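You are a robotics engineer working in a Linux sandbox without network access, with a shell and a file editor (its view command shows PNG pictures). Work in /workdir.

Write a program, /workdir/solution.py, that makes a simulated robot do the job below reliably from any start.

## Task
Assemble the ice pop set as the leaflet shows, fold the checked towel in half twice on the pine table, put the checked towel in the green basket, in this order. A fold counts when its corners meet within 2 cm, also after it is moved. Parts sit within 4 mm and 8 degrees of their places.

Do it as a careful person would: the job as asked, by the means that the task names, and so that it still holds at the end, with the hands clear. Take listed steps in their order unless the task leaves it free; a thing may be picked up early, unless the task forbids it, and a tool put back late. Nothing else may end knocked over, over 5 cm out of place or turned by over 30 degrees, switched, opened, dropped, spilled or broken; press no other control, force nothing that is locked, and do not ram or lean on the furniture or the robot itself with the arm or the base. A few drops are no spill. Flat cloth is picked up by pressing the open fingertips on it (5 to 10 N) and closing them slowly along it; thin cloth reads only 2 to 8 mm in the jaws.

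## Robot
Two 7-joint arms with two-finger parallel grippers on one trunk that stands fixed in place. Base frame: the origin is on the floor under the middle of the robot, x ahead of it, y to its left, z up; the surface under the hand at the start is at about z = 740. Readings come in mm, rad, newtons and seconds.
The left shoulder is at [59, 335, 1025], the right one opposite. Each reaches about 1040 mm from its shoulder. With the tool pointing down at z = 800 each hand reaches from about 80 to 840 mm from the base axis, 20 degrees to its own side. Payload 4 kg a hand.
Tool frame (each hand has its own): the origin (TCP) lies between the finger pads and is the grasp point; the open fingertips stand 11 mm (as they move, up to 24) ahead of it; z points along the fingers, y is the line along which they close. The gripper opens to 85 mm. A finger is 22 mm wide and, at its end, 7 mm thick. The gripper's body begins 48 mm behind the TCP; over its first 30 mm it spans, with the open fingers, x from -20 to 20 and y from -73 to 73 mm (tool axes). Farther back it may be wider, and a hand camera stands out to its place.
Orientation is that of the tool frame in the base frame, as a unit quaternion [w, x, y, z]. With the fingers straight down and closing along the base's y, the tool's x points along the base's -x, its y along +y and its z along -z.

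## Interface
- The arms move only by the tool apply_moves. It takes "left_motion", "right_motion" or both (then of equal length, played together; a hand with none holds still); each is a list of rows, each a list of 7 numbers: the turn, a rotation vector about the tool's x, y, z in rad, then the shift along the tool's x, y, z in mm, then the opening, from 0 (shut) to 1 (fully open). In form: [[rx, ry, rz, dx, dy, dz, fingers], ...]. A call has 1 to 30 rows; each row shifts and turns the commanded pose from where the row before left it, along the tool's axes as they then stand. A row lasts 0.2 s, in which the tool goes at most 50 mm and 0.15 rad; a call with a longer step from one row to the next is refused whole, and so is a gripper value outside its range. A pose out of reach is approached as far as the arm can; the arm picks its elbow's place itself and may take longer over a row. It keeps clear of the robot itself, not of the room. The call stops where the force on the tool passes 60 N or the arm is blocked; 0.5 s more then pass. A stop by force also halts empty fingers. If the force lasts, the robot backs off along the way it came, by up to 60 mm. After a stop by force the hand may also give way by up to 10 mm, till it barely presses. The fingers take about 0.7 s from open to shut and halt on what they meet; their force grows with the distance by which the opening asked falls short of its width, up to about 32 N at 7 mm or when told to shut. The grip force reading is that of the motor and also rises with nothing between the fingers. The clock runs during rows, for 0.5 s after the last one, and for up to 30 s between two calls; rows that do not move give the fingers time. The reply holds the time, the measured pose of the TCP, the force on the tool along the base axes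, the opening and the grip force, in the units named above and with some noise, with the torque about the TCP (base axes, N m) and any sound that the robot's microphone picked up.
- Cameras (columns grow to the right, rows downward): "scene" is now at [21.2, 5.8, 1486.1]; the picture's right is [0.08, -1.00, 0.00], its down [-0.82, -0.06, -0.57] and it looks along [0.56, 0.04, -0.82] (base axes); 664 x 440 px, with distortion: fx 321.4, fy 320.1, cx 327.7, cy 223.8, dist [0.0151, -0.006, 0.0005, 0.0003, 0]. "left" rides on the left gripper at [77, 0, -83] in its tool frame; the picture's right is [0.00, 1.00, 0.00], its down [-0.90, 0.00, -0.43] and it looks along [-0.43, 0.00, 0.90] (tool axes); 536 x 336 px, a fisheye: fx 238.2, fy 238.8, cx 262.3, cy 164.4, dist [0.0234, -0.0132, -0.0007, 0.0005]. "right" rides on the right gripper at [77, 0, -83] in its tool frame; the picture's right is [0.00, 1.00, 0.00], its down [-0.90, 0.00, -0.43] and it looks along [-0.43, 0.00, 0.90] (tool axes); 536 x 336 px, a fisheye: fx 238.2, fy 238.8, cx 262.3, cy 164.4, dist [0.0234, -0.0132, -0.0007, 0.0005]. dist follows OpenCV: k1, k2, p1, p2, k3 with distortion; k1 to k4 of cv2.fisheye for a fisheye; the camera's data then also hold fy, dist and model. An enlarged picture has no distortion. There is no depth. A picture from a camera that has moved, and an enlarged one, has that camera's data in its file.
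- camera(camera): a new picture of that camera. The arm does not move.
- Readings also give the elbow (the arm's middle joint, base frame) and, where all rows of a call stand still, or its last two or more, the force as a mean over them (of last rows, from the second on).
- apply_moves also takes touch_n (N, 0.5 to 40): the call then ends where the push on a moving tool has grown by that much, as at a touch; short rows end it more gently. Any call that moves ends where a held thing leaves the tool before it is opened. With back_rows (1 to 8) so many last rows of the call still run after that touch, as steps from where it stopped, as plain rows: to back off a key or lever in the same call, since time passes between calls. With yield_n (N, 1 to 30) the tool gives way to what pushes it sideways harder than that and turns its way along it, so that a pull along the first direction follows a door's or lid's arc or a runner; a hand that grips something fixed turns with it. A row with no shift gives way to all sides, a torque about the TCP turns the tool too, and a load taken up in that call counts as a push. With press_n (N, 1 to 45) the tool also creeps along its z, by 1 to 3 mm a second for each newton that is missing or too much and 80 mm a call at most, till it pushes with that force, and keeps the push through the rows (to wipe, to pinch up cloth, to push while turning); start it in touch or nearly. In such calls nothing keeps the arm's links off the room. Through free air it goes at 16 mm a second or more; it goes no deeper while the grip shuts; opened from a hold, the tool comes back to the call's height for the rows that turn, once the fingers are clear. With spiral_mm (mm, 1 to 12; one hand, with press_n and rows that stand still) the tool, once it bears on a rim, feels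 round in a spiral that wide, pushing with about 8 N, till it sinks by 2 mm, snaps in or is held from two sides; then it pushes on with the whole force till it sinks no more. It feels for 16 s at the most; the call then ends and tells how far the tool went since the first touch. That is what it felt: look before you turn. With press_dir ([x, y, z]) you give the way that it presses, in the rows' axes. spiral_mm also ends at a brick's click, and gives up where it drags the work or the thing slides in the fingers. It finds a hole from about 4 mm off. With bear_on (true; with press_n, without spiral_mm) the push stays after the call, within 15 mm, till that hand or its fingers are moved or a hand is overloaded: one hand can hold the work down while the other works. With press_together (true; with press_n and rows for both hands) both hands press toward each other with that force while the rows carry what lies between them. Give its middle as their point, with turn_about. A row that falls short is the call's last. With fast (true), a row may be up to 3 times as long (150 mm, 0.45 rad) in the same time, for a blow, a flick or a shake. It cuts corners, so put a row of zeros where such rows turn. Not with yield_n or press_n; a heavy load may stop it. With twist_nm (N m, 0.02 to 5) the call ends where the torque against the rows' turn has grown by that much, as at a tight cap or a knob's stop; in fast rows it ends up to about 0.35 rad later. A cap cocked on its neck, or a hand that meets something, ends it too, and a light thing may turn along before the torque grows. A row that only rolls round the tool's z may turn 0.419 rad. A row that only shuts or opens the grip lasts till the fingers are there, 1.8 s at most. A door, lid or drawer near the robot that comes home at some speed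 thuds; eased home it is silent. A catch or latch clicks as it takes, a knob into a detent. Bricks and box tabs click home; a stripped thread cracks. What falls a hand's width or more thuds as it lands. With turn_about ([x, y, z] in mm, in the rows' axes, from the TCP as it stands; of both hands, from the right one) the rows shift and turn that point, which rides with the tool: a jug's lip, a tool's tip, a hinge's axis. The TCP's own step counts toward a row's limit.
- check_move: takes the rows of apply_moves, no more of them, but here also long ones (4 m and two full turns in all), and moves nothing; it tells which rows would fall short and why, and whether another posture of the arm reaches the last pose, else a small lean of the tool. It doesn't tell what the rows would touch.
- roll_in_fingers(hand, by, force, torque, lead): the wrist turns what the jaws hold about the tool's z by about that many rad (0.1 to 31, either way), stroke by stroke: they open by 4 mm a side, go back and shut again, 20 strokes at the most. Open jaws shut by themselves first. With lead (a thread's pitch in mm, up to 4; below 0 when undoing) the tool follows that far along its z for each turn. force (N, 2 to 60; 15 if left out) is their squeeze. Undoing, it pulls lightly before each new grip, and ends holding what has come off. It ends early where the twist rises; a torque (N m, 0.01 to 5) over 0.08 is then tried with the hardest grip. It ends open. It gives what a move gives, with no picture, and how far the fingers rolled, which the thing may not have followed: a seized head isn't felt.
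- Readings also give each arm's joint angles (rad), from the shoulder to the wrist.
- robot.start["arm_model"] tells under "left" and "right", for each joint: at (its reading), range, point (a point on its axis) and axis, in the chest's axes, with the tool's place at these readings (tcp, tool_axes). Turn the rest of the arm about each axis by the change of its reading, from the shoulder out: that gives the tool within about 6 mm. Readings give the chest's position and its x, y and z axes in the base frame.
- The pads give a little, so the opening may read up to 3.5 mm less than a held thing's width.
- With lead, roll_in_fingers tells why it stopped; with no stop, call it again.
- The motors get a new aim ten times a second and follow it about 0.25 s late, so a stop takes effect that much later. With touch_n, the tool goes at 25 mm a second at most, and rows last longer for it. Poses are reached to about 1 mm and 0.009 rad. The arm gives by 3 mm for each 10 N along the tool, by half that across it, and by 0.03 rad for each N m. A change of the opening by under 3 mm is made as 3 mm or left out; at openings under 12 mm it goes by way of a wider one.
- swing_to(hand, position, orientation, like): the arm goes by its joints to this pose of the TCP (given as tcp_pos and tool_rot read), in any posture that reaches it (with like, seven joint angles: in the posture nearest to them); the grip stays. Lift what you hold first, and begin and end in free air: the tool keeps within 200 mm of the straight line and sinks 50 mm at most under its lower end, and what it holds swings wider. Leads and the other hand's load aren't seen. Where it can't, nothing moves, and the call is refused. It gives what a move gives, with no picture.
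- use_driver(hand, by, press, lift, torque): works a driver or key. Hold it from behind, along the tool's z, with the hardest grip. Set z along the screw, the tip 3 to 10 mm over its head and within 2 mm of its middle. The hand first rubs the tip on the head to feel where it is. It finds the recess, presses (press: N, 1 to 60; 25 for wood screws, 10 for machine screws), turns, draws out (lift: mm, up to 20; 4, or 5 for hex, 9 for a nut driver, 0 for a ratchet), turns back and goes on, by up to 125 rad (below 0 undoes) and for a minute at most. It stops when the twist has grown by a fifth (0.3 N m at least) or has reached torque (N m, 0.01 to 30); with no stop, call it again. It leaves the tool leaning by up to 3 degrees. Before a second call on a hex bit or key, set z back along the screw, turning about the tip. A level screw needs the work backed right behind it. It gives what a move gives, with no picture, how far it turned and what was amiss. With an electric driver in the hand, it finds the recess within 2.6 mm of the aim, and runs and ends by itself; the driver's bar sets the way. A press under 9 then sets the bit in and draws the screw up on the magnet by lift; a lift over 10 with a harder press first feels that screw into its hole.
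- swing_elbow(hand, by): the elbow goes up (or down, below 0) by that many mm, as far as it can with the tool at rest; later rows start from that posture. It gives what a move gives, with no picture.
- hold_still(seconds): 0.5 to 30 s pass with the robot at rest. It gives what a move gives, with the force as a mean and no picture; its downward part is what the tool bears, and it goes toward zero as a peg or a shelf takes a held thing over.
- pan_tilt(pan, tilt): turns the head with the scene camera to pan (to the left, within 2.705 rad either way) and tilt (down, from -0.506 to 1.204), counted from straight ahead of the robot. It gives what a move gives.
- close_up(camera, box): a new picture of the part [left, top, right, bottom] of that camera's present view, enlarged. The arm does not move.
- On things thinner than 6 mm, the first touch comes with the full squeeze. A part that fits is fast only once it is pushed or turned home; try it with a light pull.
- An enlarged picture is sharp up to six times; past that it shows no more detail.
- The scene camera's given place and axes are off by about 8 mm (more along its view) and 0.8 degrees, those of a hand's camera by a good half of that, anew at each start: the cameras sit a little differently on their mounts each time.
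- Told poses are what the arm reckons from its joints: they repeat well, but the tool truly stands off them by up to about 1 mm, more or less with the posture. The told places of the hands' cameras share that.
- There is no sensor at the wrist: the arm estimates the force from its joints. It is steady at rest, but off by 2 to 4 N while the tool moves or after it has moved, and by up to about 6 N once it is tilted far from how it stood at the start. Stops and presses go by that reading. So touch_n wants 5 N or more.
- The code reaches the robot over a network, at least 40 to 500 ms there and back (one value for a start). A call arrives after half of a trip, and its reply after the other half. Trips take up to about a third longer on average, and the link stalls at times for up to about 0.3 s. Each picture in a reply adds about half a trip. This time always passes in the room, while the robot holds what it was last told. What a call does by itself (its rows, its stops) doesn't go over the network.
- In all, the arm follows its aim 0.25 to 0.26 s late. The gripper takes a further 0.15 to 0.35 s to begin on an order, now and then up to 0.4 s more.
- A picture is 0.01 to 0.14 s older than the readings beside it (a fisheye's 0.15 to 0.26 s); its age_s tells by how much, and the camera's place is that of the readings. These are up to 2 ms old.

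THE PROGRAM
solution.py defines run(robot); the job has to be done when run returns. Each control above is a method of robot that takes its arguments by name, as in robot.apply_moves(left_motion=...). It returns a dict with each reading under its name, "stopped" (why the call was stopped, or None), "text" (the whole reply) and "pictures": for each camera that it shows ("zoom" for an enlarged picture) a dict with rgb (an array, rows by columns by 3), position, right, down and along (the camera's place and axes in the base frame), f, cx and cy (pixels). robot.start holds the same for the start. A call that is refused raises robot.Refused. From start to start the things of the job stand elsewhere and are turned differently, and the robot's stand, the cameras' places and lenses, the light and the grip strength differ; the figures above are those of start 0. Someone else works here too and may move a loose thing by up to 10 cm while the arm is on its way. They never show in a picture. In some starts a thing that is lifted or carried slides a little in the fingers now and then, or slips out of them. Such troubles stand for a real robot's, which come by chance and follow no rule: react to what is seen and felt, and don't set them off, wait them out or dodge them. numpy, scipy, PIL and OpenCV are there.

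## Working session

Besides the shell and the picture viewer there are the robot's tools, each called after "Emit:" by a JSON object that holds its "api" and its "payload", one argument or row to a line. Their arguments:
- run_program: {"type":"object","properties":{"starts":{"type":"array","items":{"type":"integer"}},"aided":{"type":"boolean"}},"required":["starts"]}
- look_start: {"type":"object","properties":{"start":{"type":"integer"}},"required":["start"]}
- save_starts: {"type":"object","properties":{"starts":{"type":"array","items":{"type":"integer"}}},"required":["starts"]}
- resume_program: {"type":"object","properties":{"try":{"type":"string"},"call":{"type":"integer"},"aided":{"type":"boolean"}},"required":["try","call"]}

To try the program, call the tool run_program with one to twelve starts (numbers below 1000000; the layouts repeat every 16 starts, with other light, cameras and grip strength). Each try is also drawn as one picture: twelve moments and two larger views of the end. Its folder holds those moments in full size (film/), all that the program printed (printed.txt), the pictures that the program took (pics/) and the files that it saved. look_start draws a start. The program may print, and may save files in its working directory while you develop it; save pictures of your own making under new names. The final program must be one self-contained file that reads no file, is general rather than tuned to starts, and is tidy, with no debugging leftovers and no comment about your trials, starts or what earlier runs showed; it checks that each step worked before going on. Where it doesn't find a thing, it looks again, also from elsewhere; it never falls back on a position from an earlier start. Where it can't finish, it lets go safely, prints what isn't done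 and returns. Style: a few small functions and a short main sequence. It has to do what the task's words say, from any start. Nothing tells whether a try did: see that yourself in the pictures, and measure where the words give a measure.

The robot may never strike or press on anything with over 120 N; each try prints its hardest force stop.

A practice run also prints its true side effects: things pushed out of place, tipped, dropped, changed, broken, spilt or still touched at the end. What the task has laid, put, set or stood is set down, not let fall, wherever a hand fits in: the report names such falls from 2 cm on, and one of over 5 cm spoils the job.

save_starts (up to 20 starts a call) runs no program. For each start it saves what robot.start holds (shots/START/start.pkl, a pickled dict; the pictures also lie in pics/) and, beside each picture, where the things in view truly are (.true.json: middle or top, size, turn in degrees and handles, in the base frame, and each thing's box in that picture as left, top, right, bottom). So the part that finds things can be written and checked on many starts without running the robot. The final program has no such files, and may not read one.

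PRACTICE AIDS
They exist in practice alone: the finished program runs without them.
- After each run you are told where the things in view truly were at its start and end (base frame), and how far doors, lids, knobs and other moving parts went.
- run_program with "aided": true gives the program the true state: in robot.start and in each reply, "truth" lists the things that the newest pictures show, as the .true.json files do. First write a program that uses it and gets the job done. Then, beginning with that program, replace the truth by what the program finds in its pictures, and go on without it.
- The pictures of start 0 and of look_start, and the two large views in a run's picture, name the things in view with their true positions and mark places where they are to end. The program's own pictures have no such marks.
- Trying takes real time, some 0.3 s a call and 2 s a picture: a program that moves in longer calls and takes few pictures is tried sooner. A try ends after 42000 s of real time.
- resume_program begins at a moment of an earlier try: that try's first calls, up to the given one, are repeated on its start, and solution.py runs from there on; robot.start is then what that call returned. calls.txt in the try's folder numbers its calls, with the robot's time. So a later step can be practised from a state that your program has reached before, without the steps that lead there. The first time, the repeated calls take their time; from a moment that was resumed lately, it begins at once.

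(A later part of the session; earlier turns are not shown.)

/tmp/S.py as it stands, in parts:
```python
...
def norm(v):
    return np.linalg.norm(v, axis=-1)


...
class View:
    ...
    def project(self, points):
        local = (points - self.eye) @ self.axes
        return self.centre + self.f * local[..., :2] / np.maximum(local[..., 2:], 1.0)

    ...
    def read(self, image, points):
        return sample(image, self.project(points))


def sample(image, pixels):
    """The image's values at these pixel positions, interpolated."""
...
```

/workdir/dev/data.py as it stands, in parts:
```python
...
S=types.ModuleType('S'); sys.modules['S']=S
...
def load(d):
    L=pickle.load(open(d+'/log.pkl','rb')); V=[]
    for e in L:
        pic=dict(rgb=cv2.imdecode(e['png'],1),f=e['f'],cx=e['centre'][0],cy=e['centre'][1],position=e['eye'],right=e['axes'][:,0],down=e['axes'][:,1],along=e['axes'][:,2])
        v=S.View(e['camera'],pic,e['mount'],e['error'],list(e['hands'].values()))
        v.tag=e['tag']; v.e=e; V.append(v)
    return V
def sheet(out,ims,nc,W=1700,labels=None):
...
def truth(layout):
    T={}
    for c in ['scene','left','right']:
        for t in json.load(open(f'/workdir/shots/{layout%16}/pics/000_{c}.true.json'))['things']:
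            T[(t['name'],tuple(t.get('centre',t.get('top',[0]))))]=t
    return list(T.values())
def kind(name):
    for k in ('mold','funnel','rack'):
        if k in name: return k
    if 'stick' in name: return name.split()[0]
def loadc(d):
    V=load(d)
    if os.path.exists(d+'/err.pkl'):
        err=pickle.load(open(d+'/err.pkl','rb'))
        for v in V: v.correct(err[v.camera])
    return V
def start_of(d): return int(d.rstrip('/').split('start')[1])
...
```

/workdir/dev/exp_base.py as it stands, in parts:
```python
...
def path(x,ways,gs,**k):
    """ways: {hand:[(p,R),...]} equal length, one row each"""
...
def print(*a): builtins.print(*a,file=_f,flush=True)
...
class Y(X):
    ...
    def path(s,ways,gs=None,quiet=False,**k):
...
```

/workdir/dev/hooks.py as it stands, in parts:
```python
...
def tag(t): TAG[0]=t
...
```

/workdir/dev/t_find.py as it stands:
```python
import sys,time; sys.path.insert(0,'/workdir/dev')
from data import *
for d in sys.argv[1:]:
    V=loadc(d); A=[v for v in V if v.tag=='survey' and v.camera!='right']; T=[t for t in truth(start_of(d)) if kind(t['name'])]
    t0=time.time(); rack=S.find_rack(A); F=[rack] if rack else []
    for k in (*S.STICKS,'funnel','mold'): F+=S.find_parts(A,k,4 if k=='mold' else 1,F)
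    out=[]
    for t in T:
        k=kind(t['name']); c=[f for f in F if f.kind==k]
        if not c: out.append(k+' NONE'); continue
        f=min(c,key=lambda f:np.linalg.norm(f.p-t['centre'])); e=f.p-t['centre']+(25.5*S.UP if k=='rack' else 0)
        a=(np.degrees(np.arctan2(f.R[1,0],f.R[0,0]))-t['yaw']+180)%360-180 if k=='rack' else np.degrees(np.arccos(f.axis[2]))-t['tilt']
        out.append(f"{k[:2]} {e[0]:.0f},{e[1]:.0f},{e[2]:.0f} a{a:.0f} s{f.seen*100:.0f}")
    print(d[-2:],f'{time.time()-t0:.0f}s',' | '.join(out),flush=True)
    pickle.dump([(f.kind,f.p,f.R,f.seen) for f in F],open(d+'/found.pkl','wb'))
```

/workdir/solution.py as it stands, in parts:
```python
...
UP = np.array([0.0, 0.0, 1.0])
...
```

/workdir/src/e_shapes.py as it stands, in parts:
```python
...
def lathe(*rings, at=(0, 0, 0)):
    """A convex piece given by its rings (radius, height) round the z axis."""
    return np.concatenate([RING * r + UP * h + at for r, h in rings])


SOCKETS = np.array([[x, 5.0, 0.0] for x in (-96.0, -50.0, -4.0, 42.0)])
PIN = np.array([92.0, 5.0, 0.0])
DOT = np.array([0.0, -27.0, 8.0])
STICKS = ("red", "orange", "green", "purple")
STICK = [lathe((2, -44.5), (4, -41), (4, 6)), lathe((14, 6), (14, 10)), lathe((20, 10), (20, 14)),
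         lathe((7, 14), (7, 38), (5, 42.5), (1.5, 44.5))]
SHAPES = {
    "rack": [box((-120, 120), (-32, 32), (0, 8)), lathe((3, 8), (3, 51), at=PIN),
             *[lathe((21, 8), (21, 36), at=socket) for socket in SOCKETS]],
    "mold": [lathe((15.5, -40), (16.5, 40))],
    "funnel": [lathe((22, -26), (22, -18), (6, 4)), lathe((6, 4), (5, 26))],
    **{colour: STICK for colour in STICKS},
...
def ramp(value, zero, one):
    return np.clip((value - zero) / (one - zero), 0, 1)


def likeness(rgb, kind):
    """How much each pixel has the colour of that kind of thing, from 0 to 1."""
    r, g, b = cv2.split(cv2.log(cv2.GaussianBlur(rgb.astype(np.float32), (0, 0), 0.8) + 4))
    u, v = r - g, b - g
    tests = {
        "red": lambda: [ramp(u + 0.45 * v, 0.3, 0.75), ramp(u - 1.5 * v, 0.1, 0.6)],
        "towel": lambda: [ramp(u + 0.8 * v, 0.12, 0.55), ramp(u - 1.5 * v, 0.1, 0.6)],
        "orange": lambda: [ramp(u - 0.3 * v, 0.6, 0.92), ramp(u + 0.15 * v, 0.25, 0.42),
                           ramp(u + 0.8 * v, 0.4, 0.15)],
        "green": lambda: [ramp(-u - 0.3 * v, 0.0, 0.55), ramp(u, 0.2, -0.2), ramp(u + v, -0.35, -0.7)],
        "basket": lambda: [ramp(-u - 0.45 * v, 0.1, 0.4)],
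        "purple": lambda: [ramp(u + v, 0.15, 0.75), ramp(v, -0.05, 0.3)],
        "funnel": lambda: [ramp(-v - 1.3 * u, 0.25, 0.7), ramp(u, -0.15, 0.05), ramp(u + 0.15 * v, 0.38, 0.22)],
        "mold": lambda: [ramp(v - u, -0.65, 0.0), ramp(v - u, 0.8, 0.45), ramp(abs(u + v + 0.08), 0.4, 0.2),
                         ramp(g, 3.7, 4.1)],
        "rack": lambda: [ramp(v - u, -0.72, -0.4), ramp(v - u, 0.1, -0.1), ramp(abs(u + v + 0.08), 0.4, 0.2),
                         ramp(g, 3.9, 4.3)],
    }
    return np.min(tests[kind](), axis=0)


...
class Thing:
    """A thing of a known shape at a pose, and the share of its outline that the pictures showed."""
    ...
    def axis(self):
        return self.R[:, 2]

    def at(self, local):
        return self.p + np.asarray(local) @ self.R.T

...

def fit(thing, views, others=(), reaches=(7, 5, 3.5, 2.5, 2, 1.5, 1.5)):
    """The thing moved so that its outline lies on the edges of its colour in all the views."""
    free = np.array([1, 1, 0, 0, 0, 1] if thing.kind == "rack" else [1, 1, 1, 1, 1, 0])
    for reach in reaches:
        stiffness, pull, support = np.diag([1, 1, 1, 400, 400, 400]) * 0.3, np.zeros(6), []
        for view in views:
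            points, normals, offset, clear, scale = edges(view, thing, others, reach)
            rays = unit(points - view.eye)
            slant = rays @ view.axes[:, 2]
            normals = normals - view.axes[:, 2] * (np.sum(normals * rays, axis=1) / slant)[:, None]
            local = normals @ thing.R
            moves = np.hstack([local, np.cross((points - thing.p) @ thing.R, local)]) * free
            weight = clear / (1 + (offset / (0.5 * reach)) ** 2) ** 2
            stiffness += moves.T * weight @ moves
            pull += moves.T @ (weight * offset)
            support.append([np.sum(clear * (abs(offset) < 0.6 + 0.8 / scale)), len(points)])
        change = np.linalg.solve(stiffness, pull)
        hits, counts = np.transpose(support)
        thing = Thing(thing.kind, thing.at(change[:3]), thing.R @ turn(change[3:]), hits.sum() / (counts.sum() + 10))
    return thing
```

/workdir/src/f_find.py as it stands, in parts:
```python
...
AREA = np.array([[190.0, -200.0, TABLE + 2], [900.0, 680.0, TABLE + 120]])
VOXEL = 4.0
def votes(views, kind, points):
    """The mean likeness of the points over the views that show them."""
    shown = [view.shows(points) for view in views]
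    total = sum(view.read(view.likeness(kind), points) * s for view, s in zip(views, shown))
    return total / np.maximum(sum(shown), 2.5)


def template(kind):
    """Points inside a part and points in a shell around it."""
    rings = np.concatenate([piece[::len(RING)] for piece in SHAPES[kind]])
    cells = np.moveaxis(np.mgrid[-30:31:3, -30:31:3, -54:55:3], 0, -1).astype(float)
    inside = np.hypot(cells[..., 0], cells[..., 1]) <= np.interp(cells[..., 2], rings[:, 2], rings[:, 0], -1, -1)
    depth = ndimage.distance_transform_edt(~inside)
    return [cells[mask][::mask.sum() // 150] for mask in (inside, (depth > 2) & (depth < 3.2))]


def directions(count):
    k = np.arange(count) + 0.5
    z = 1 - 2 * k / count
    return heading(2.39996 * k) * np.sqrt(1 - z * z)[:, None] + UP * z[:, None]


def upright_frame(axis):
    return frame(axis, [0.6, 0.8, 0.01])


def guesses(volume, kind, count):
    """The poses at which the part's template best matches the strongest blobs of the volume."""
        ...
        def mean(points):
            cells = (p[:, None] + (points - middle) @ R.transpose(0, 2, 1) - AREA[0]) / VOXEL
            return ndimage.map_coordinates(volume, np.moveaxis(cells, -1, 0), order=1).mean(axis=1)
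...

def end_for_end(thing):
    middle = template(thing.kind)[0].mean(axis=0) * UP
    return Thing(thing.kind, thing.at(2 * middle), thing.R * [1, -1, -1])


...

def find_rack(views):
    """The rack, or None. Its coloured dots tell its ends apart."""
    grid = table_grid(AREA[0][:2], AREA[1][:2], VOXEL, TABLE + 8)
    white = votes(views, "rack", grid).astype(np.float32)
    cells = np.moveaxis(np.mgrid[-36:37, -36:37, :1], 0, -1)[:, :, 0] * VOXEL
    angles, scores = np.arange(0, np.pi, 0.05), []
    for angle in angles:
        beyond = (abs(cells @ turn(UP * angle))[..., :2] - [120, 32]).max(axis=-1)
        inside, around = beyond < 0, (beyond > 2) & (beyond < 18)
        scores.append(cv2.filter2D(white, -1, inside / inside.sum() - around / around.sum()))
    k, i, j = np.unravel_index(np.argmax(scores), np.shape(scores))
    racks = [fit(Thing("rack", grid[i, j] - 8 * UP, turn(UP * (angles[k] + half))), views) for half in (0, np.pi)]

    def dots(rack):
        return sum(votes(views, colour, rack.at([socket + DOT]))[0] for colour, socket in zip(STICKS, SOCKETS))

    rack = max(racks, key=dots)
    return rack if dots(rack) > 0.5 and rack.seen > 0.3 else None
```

View /workdir/pics/a.png

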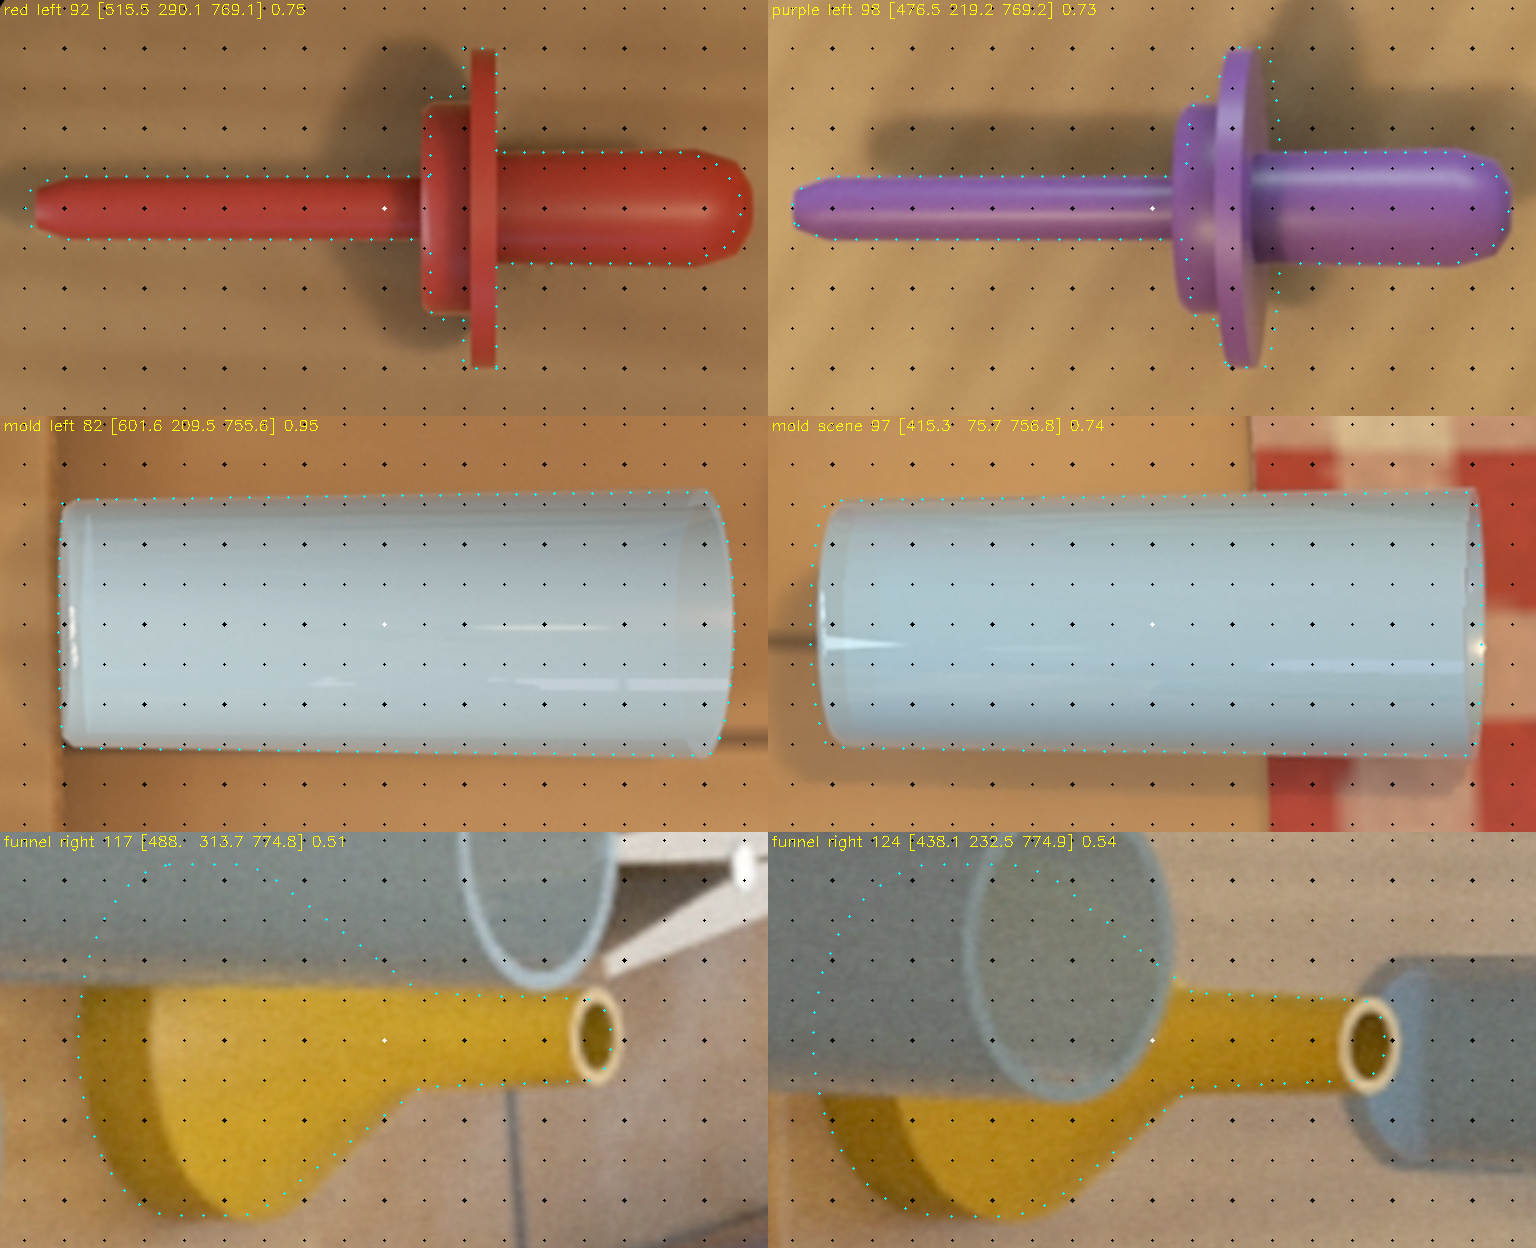

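```bash
cd /workdir; python3 - <<'E'
s=open('/workdir/src/e_shapes.py').read()
a=s.index('STICK = [');b=s.index('SHAPES')
s=s[:a]+'''STICK = [lathe((2.2, -44.5), (3.8, -40.5), (3.8, 3.5)), lathe((12.2, 3.5), (13.2, 5), (13.2, 9.5)),
         lathe((20, 9.5), (20, 12.6)), lathe((7.2, 12.6), (7.2, 38), (5.4, 42.8), (2, 44.5))]
'''+s[b:]
s=s.replace("[lathe((15.5, -40), (16.5, 40))]","[lathe((14, -40), (15.3, -38.5), (16.7, 40))]")
s=s.replace("[lathe((22, -26), (22, -18), (6, 4)), lathe((6, 4), (5, 26))]","[lathe((22.2, -26), (22.2, -17), (6.6, 2)), lathe((6.6, 2), (5.9, 26))]")
open('/workdir/src/e_shapes.py','w').write(s)
E
cat > /tmp/t.py <<'E'
import sys,time; sys.path.insert(0,'/workdir/dev')
from data import *
ims=[];lab=[]
for d in (21,):
    d='runs/010_start%d'%d; V=loadc(d); F=[S.Thing(*f) for f in pickle.load(open(d+'/found.pkl','rb'))]
    W=[v for v in V if v.tag.endswith('rack')]
    t=S.fit(F[0],[w for w in W if w.camera!='right'],F[1:]); print(t.p,t.seen,[(w.camera,(w.eye-t.p)@t.R) for w in W])
    z=6
    for cam,h in (('left',8),('scene',8),('left',36),('scene',36)):
        v=[w for w in W if w.camera==cam][0]
        x,y=np.meshgrid(np.arange(-130,130,1/z),np.arange(38,-38,-1/z)[::1])
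        im=v.read(v.rgb,t.at(np.stack([x,y,x*0+h],-1))).copy()
        for k in range(-125,126,5):
            for j in range(-35,36,5): cv2.circle(im,((k+130)*z,(38-j)*z),2 if k%10==0 and j%10==0 else 1,(0,0,255) if k%50 or j else (255,255,0),-1)
        ims.append(im[30:-20] if h>10 else im); lab.append(f'{cam} {h}')
cv2.imwrite('pics/a.png',np.vstack(ims)[:,:,::-1])
E
python3 /tmp/t.py
```

```text
[314. 304. 740.] 0.7145631067961165 [('scene', array([ 329.16, -256.3 ,  747.41])), ('right', array([702.44, 161.25, 442.51])), ('left', array([  5.09, 186.86, 430.88]))]
```

View /workdir/pics/a.png

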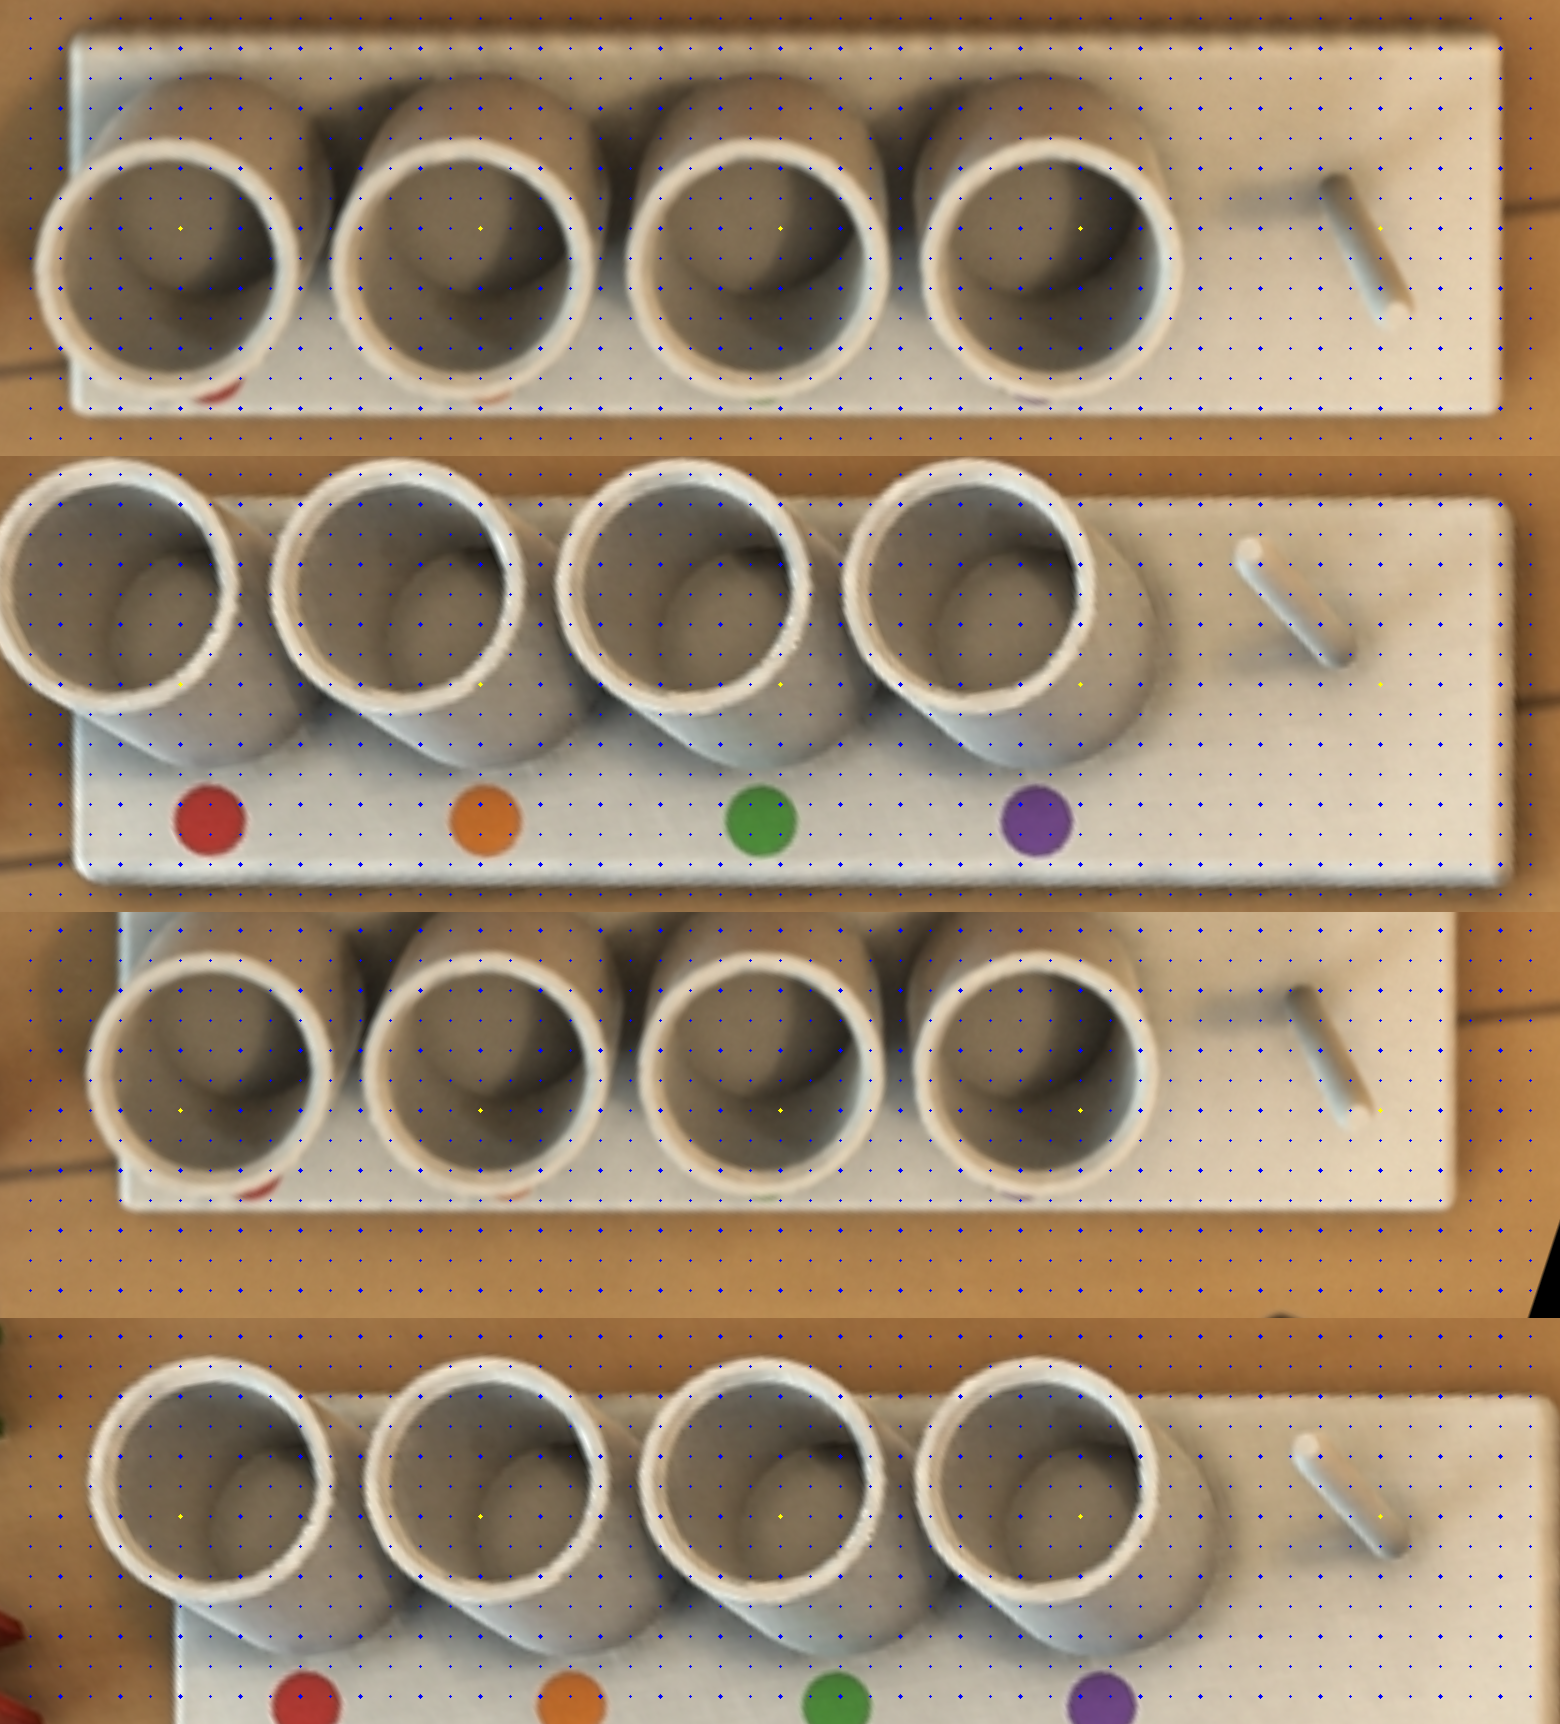

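```bash
cd /workdir
sed -i 's/x, 5.0, 0.0/x, 5.8, 0.0/; s/92.0, 5.0/92.0, 5.8/; s/0.0, -27.0, 8.0/0.0, -28.8, 8.0/; s/lathe((3, 8), (3, 51), at=PIN)/lathe((2.7, 8), (2.7, 51), at=PIN)/; s/lathe((21, 8), (21, 36)/lathe((20.4, 8), (20.4, 36)/' src/e_shapes.py
python3 - <<'E'
s=open('/workdir/src/e_shapes.py').read()
s=s.replace('ramp(u - 0.3 * v, 0.6, 0.92)','ramp(u, 0.4, 0.6)')
open('/workdir/src/e_shapes.py','w').write(s)
E
cat > dev/t_crop.py <<'E'
import sys,time; sys.path.insert(0,'/workdir/dev')
from data import *
ims=[]
for d,k,near in eval(sys.argv[1]):
    d=glob.glob('runs/0[01][90]_start%d'%d)[0]; V=loadc(d); A=[v for v in V if v.tag=='survey' and v.camera!='right']
    c=np.array(min([t['centre'] for t in truth(start_of(d)) if kind(t['name'])==k],key=lambda c:np.linalg.norm(np.array(c[:2])-near)))
    row=[[],[]]
    for v in A:
        u=v.project(c); s=60*v.f/((c-v.eye)@v.axes[:,2]); g=u+np.stack(np.meshgrid(*[np.linspace(-s,s,130)]*2),-1)
        ims+= [S.sample(v.rgb,g),S.sample(v.likeness(k),g)]
sheet('a.png',ims,12,1560)
E
python3 dev/t_crop.py "[(23,'orange',0),(24,'orange',0),(25,'orange',0),(27,'orange',0),(24,'funnel',0),(28,'funnel',0),(25,'funnel',0),(29,'mold',(567,417)),(16,'mold',(541,519))]"
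```

```text
(no output)
```

View /workdir/pics/a.png

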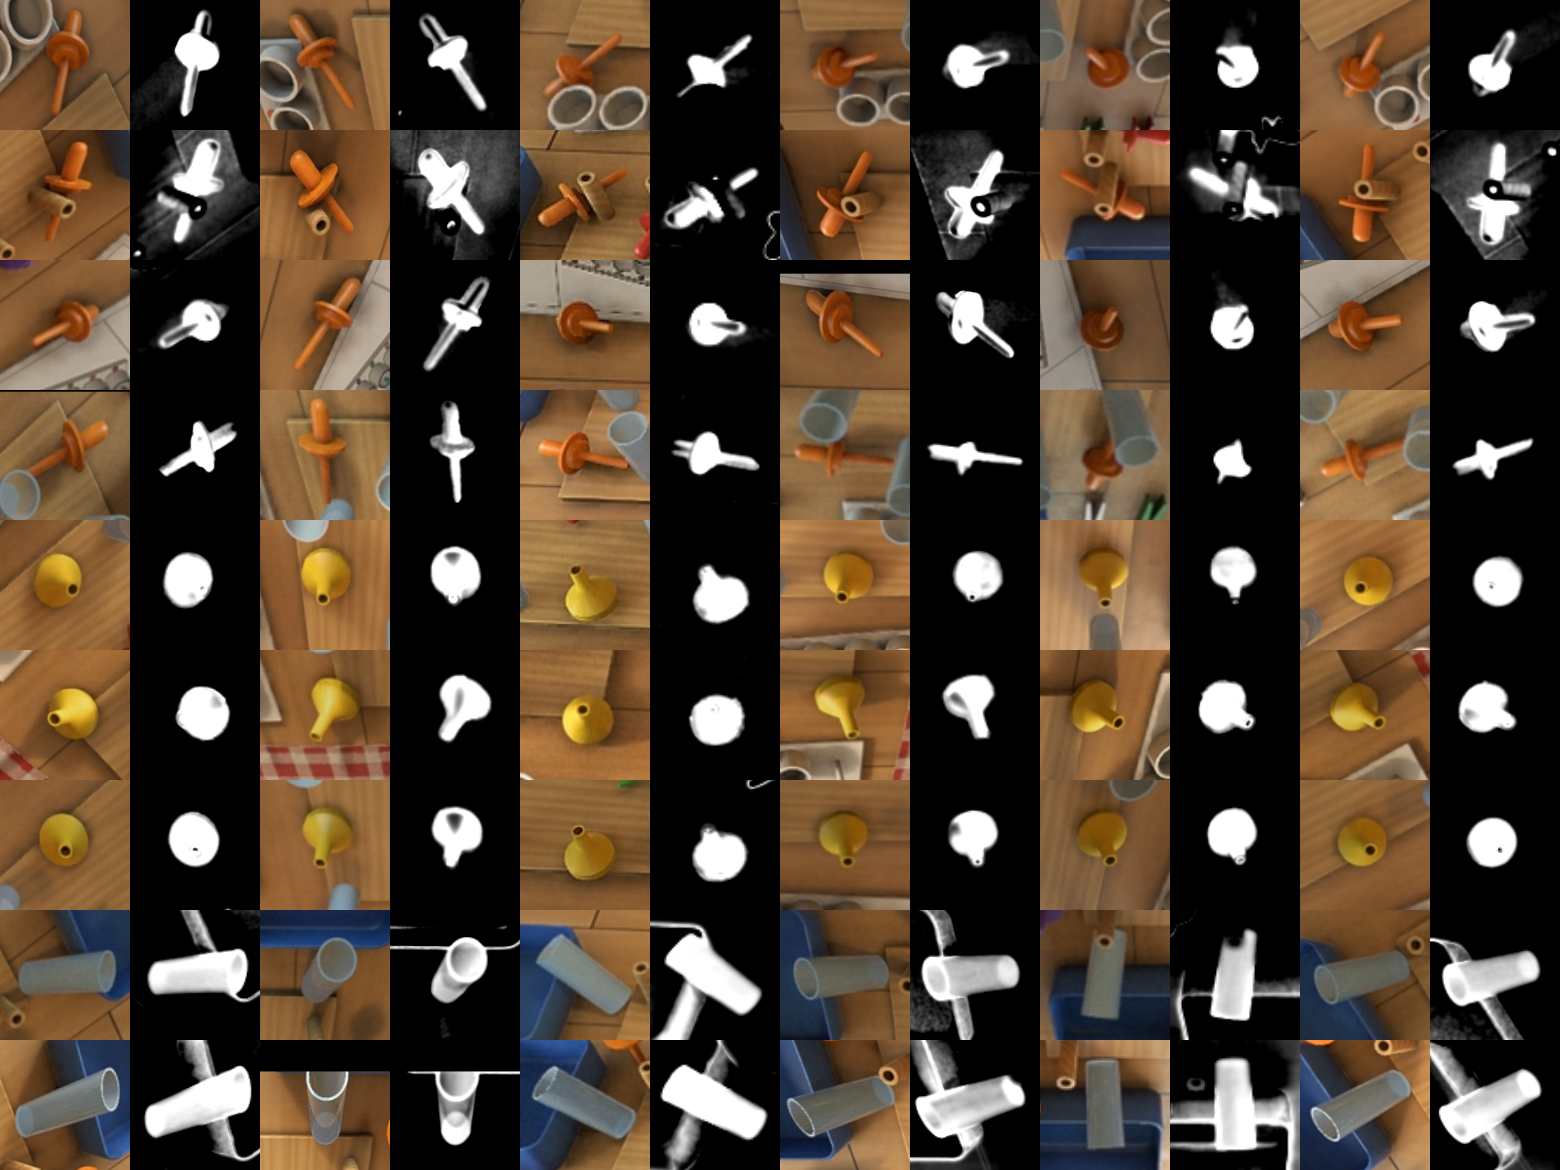

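```bash
cd /workdir; python3 - <<'E'
s=open('/workdir/src/e_shapes.py').read()
s=s.replace("support.append([np.sum(clear * (abs(offset) < 0.6 + 0.8 / scale)), len(points)])","support.append([np.sum(clear / (1 + (offset / (0.6 + 0.6 / scale)) ** 2)), len(points)])")
s=s.replace('ramp(u, 0.4, 0.6)','ramp(u, 0.39, 0.57)')
open('/workdir/src/e_shapes.py','w').write(s)
s=open('/workdir/src/f_find.py').read()
a=s.index('def end_for_end'); b=s.index('def find_rack')
s=s[:a]+'''def pointed(thing, axis):
    """The part turned about its bulk so that it points along axis."""
    middle, R = template(thing.kind)[0].mean(axis=0) * UP, upright_frame(axis)
    return Thing(thing.kind, thing.at(middle) - R @ middle, R)


def best_fit(guess, views, others):
    """The best fit from the guess, the guess end for end, and the guess upright."""
    part = fit(guess, views, others)
    if part.seen < 0.15:
        return part
    axes = [-part.axis, UP, *(directions(12) if part.kind == "funnel" else [])]
    fits = [part, *[fit(pointed(part, axis), views, others) for axis in axes]]
    return fit(max(fits, key=lambda thing: thing.seen), views, others, FINE)


def find_parts(views, kind, wanted, others):
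    """Up to that many parts of one kind, apart from those among the others."""
    cells = np.moveaxis(np.mgrid[tuple(slice(a, b, VOXEL) for a, b in AREA.T)], 0, -1).astype(np.float32)
    volume = ramp(votes(views, kind, cells), 0.55 if kind == "mold" else 0.25, 1.0) ** 1.5
    found = []
    for guess in guesses(volume, kind, 3 * wanted + 9):
        known = [thing for thing in [*others, *found] if thing.kind == kind]
        if all(norm(guess.p - thing.p) > 25 for thing in known):
            part = best_fit(guess, views, [*others, *found])
            if part.seen > 0.4 and all(norm(part.p - thing.p) > 25 for thing in known):
                found.append(part)
        if sum(thing.seen > 0.6 for thing in found) >= wanted:
            break
    return sorted(found, key=lambda thing: -thing.seen)[:wanted]


'''+s[b:]
s=s.replace("def template(kind):","@cache\ndef template(kind):")
open('/workdir/src/f_find.py','w').write(s)
s=open('/workdir/src/e_shapes.py').read()
s=s.replace("def fit(thing, views, others=(), reaches=(7, 5, 3.5, 2.5, 2, 1.5, 1.5)):","COARSE, FINE = (7, 6, 5, 3.5, 2.5, 2, 1.5, 1.5), (3, 2.5, 2, 1.5, 1.5, 1.5)\n\n\ndef fit(thing, views, others=(), reaches=COARSE):")
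open('/workdir/src/e_shapes.py','w').write(s)
s=open('/workdir/dev/t_find.py').read()
s=s.replace('''s{f.seen*100:.0f}")''','''s{f.seen*100:.0f}"+(f"/{S.fit(S.pointed(f,-f.axis),A,F).seen*100:.0f}" if k=='mold' else ''))''')
open('/workdir/dev/t_find.py','w').write(s)
E
python3 dev/t_find.py runs/009* runs/010_start1* runs/010_start30 > /tmp/o1 & python3 dev/t_find.py runs/010_start2[0-9] >/tmp/o2; wait; cat /tmp/o1 /tmp/o2 | sed 's/-0\([, ]\)/0\1/g'
```

```text
t0 9s ra -3,-1,0 a0 s63 | mo -2,-1,1 a0 s72/66 | re -2,0,0 a1 s74 | mo -103,-141,10 a-34 s72/66 | or -3,-1,-2 a1 s62 | mo -2,0,1 a0 s72/63 | gr -2,0,1 a1 s75 | mo -3,-1,0 a-1 s77/70 | pu -3,-1,0 a1 s67 | fu -2,0,-1 a2 s70
t7 10s ra -1,2,0 a0 s56 | mo 0,2,3 a0 s74/64 | re 0,2,2 a1 s75 | mo -266,-84,13 a0 s74/64 | orange NONE | mo 0,1,1 a1 s77/69 | gr -1,3,3 a1 s71 | mo 0,2,2 a0 s80/73 | pu 0,2,1 a0 s74 | fu 0,2,0 a2 s69
16 11s ra 0,1,0 a0 s78 | mo 1,0,1 a0 s80/69 | re 1,0,-1 a1 s82 | mo 4,6,-6 a87 s47/62 | or 1,-1,-1 a4 s62 | mo 1,0,1 a0 s80/68 | gr 0,0,0 a1 s86 | mo 0,-1,0 a0 s88/83 | pu 1,1,0 a2 s70 | fu 0,1,-2 a3 s70
17 8s ra -1,1,0 a0 s70 | mo -1,1,1 a0 s80/73 | re 0,2,0 a2 s76 | mo -1,1,1 a0 s83/69 | or -1,0,1 a-1 s60 | mo -1,1,1 a0 s83/70 | gr -1,2,-1 a1 s70 | mo 0,1,0 a0 s77/67 | pu -2,2,0 a2 s71 | fu -1,1,0 a0 s70
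18 8s ra -2,1,0 a-1 s80 | mo -1,0,1 a0 s89/81 | re -1,0,1 a1 s72 | mo 0,0,1 a0 s85/74 | or -1,0,0 a1 s76 | mo -1,0,1 a0 s88/76 | gr -1,0,0 a0 s82 | mo 0,0,0 a1 s86/78 | pu -1,1,0 a1 s80 | fu -1,0,-1 a3 s65
30 8s ra -2,2,0 a0 s75 | mo -1,2,1 a0 s72/68 | re 0,2,0 a-1 s79 | mo 0,1,1 a1 s71/65 | or -1,1,0 a0 s78 | mo -1,2,1 a0 s76/69 | gr 0,1,0 a0 s80 | mo -1,1,1 a0 s82/74 | pu 0,3,-1 a-2 s73 | fu -1,2,-2 a2 s62
20 8s ra 0,1,0 a0 s78 | mo 0,0,2 a0 s80/65 | re -1,0,1 a0 s70 | mo 0,1,1 a0 s80/68 | or 1,0,1 a4 s59 | mo -1,1,1 a1 s83/69 | gr -1,1,1 a1 s76 | mo 0,1,1 a0 s78/68 | pu -1,1,0 a1 s70 | fu -1,0,-1 a0 s73
21 8s ra -1,1,0 a0 s74 | mo -1,0,1 a0 s79/68 | re 0,0,0 a1 s77 | mo 0,0,0 a0 s77/71 | or 0,-1,0 a0 s74 | mo 0,0,1 a1 s74/67 | gr 0,0,0 a1 s83 | mo -1,0,1 a1 s83/71 | pu -1,0,0 a0 s78 | fu 0,0,-1 a-1 s67
23 8s ra -1,1,0 a0 s73 | mo 0,1,1 a0 s86/72 | re 0,1,-1 a0 s84 | mo 0,1,1 a0 s71/61 | orange NONE | mo 0,0,0 a0 s87/75 | gr 0,2,0 a1 s79 | mo 0,1,0 a0 s88/76 | pu 0,1,-1 a1 s78 | fu 0,0,-2 a1 s73
24 9s ra -1,1,0 a-1 s69 | mo 0,0,0 a0 s86/72 | re 0,0,0 a0 s78 | mo 0,0,0 a0 s76/67 | orange NONE | mo 0,-1,0 a0 s89/78 | gr 0,0,-1 a1 s80 | mo 0,-1,-1 a1 s88/79 | pu 0,1,0 a1 s80 | fu 0,0,-2 a1 s69
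25 9s ra -1,2,0 a0 s66 | mo -1,0,1 a0 s83/69 | re -1,0,1 a0 s85 | mo -1,1,1 a0 s83/75 | or -1,-1,0 a1 s65 | mo 1,0,2 a0 s80/67 | gr 0,0,1 a1 s85 | mo 0,0,2 a0 s87/73 | pu 0,0,0 a2 s83 | fu -1,0,-2 a2 s70
27 8s ra -2,0,0 a0 s73 | mo -1,0,2 a0 s81/73 | re -1,1,0 a1 s83 | mo -1,-1,2 a0 s86/75 | or -1,-2,0 a-1 s64 | mo -1,0,1 a0 s84/72 | gr -1,1,1 a0 s76 | mo -1,0,2 a1 s90/78 | pu -2,0,0 a1 s80 | fu -1,0,-1 a1 s77
28 9s ra 1,1,0 a0 s58 | mo 1,-1,1 a1 s74/64 | re 1,-2,1 a2 s70 | mo 2,-1,1 a0 s74/64 | or 1,-1,0 a-1 s60 | mo 0,-1,1 a0 s81/71 | gr 1,-2,0 a2 s75 | mo 56,-64,18 a-58 s74/64 | pu 1,-1,0 a1 s73 | fu 1,-1,-3 a1 s63
29 12s ra 0,1,0 a0 s74 | mo 0,0,1 a1 s86/73 | re 1,1,0 a2 s74 | mo 1,1,1 a0 s81/68 | or 0,-1,1 a1 s76 | mo -132,-204,10 a-37 s81/68 | gr 0,0,0 a0 s81 | mo 1,0,-1 a-1 s87/77 | pu 0,0,-1 a1 s77 | fu 1,0,-2 a3 s65
```

```bash
cd /workdir; cat > /tmp/t.py <<'E'
import sys,time; sys.path.insert(0,'/workdir/dev')
from data import *
for d,k,near in [(23,'orange',0),(24,'orange',0),(29,'mold',(567,417)),(16,'mold',(541,519)),(28,'mold',(366,401)),(7,'mold',(714,410))]:
    d=glob.glob('runs/0[01][90]_start%d'%d)[0]; V=loadc(d); A=[v for v in V if v.tag=='survey' and v.camera!='right']
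    c=np.array(min([t['centre'] for t in truth(start_of(d)) if kind(t['name'])==k],key=lambda c:np.linalg.norm(np.array(c[:2])-near)))
    cells = np.moveaxis(np.mgrid[tuple(slice(a, b, 4.) for a, b in S.AREA.T)], 0, -1).astype(np.float32)
    vol=S.ramp(S.votes(A,k,cells),0.55 if k=='mold' else .25,1)**1.5
    G=S.guesses(vol,k,40); print(d,k,c,len(G),S.votes(A,k,c[None]))
    for i,g in enumerate(G):
        if np.linalg.norm(g.p-c)<45:
            f=S.fit(g,A); b=S.best_fit(g,A,[]); print('  ',i,g.p-c,g.axis,'|',f.p-c,f.axis,round(f.seen,2),'|',b.p-c,b.axis,round(b.seen,2))
E
python3 /tmp/t.py
```

```text
runs/010_start23 orange [376. 406. 763.] 3 [0.89]
   0 [-14.73  -5.37   4.34] [ 0.54  0.7  -0.47] | [-13.14  -5.3    4.8 ] [ 0.48  0.71 -0.52] 0.23 | [ -4.16   6.6  -13.85] [-0.04  0.05  1.  ] 0.31
runs/010_start24 orange [628. 479. 769.] 9 [0.6]
   0 [-11.81  18.01 -11.57] [-0.22 -0.49  0.84] | [-10.27  17.43 -11.75] [-0.27 -0.43  0.86] 0.26 | [ -9.82  17.8  -11.81] [-0.26 -0.43  0.86] 0.27
   1 [ 32.53 -16.66 -16.34] [-0.63 -0.13  0.77] | [ 35.67 -12.77 -20.02] [-0.69 -0.12  0.71] 0.13 | [ 35.67 -12.77 -20.02] [-0.69 -0.12  0.71] 0.13
runs/010_start29 mold [567. 417. 781.] 40 [0.86]
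   3 [ 1.41 12.71 22.11] [ 0.2   0.4  -0.89] | [ 1.93 13.6  25.38] [ 0.26  0.4  -0.88] 0.17 | [ 2.95 13.12 20.49] [-0.02  0.18  0.98] 0.24
runs/010_start16 mold [541. 519. 781.] 28 [0.85]
   2 [-0.88 12.97 23.14] [ 0.25  0.67 -0.7 ] | [ 0.36 12.44 25.01] [ 0.22  0.63 -0.75] 0.25 | [ 1.64 15.71 22.95] [-0.21 -0.63  0.75] 0.29
   4 [  4.43   2.51 -20.39] [ 0.12  0.99 -0.01] | [  5.11   8.47 -19.74] [0.1 1.  0. ] 0.37 | [ 3.63  6.41 -5.91] [-0.06 -0.86 -0.51] 0.47
runs/010_start28 mold [366. 401. 773.] 14 [0.97]
   1 [-24.31   0.51   2.1 ] [ 0.47 -0.31  0.83] | [-25.07   2.36   1.3 ] [ 0.48 -0.27  0.83] 0.26 | [-21.69   0.01   6.99] [-0.47  0.25 -0.85] 0.27
runs/009_start7 mold [714. 410. 780.] 40 [1.]
   2 [0.76 3.95 2.65] [0.03 0.07 1.  ] | [-0.33  3.31  1.91] [-0.01  0.01  1.  ] 0.55 | [-0.38  3.39  1.77] [-0.01  0.01  1.  ] 0.55
   5 [-1.07  2.46 10.72] [ 0.07  0.05 -1.  ] | [-0.24  2.66  6.36] [ 0.02  0.01 -1.  ] 0.5 | [-0.38  3.39  1.78] [-0.01  0.01  1.  ] 0.55
```

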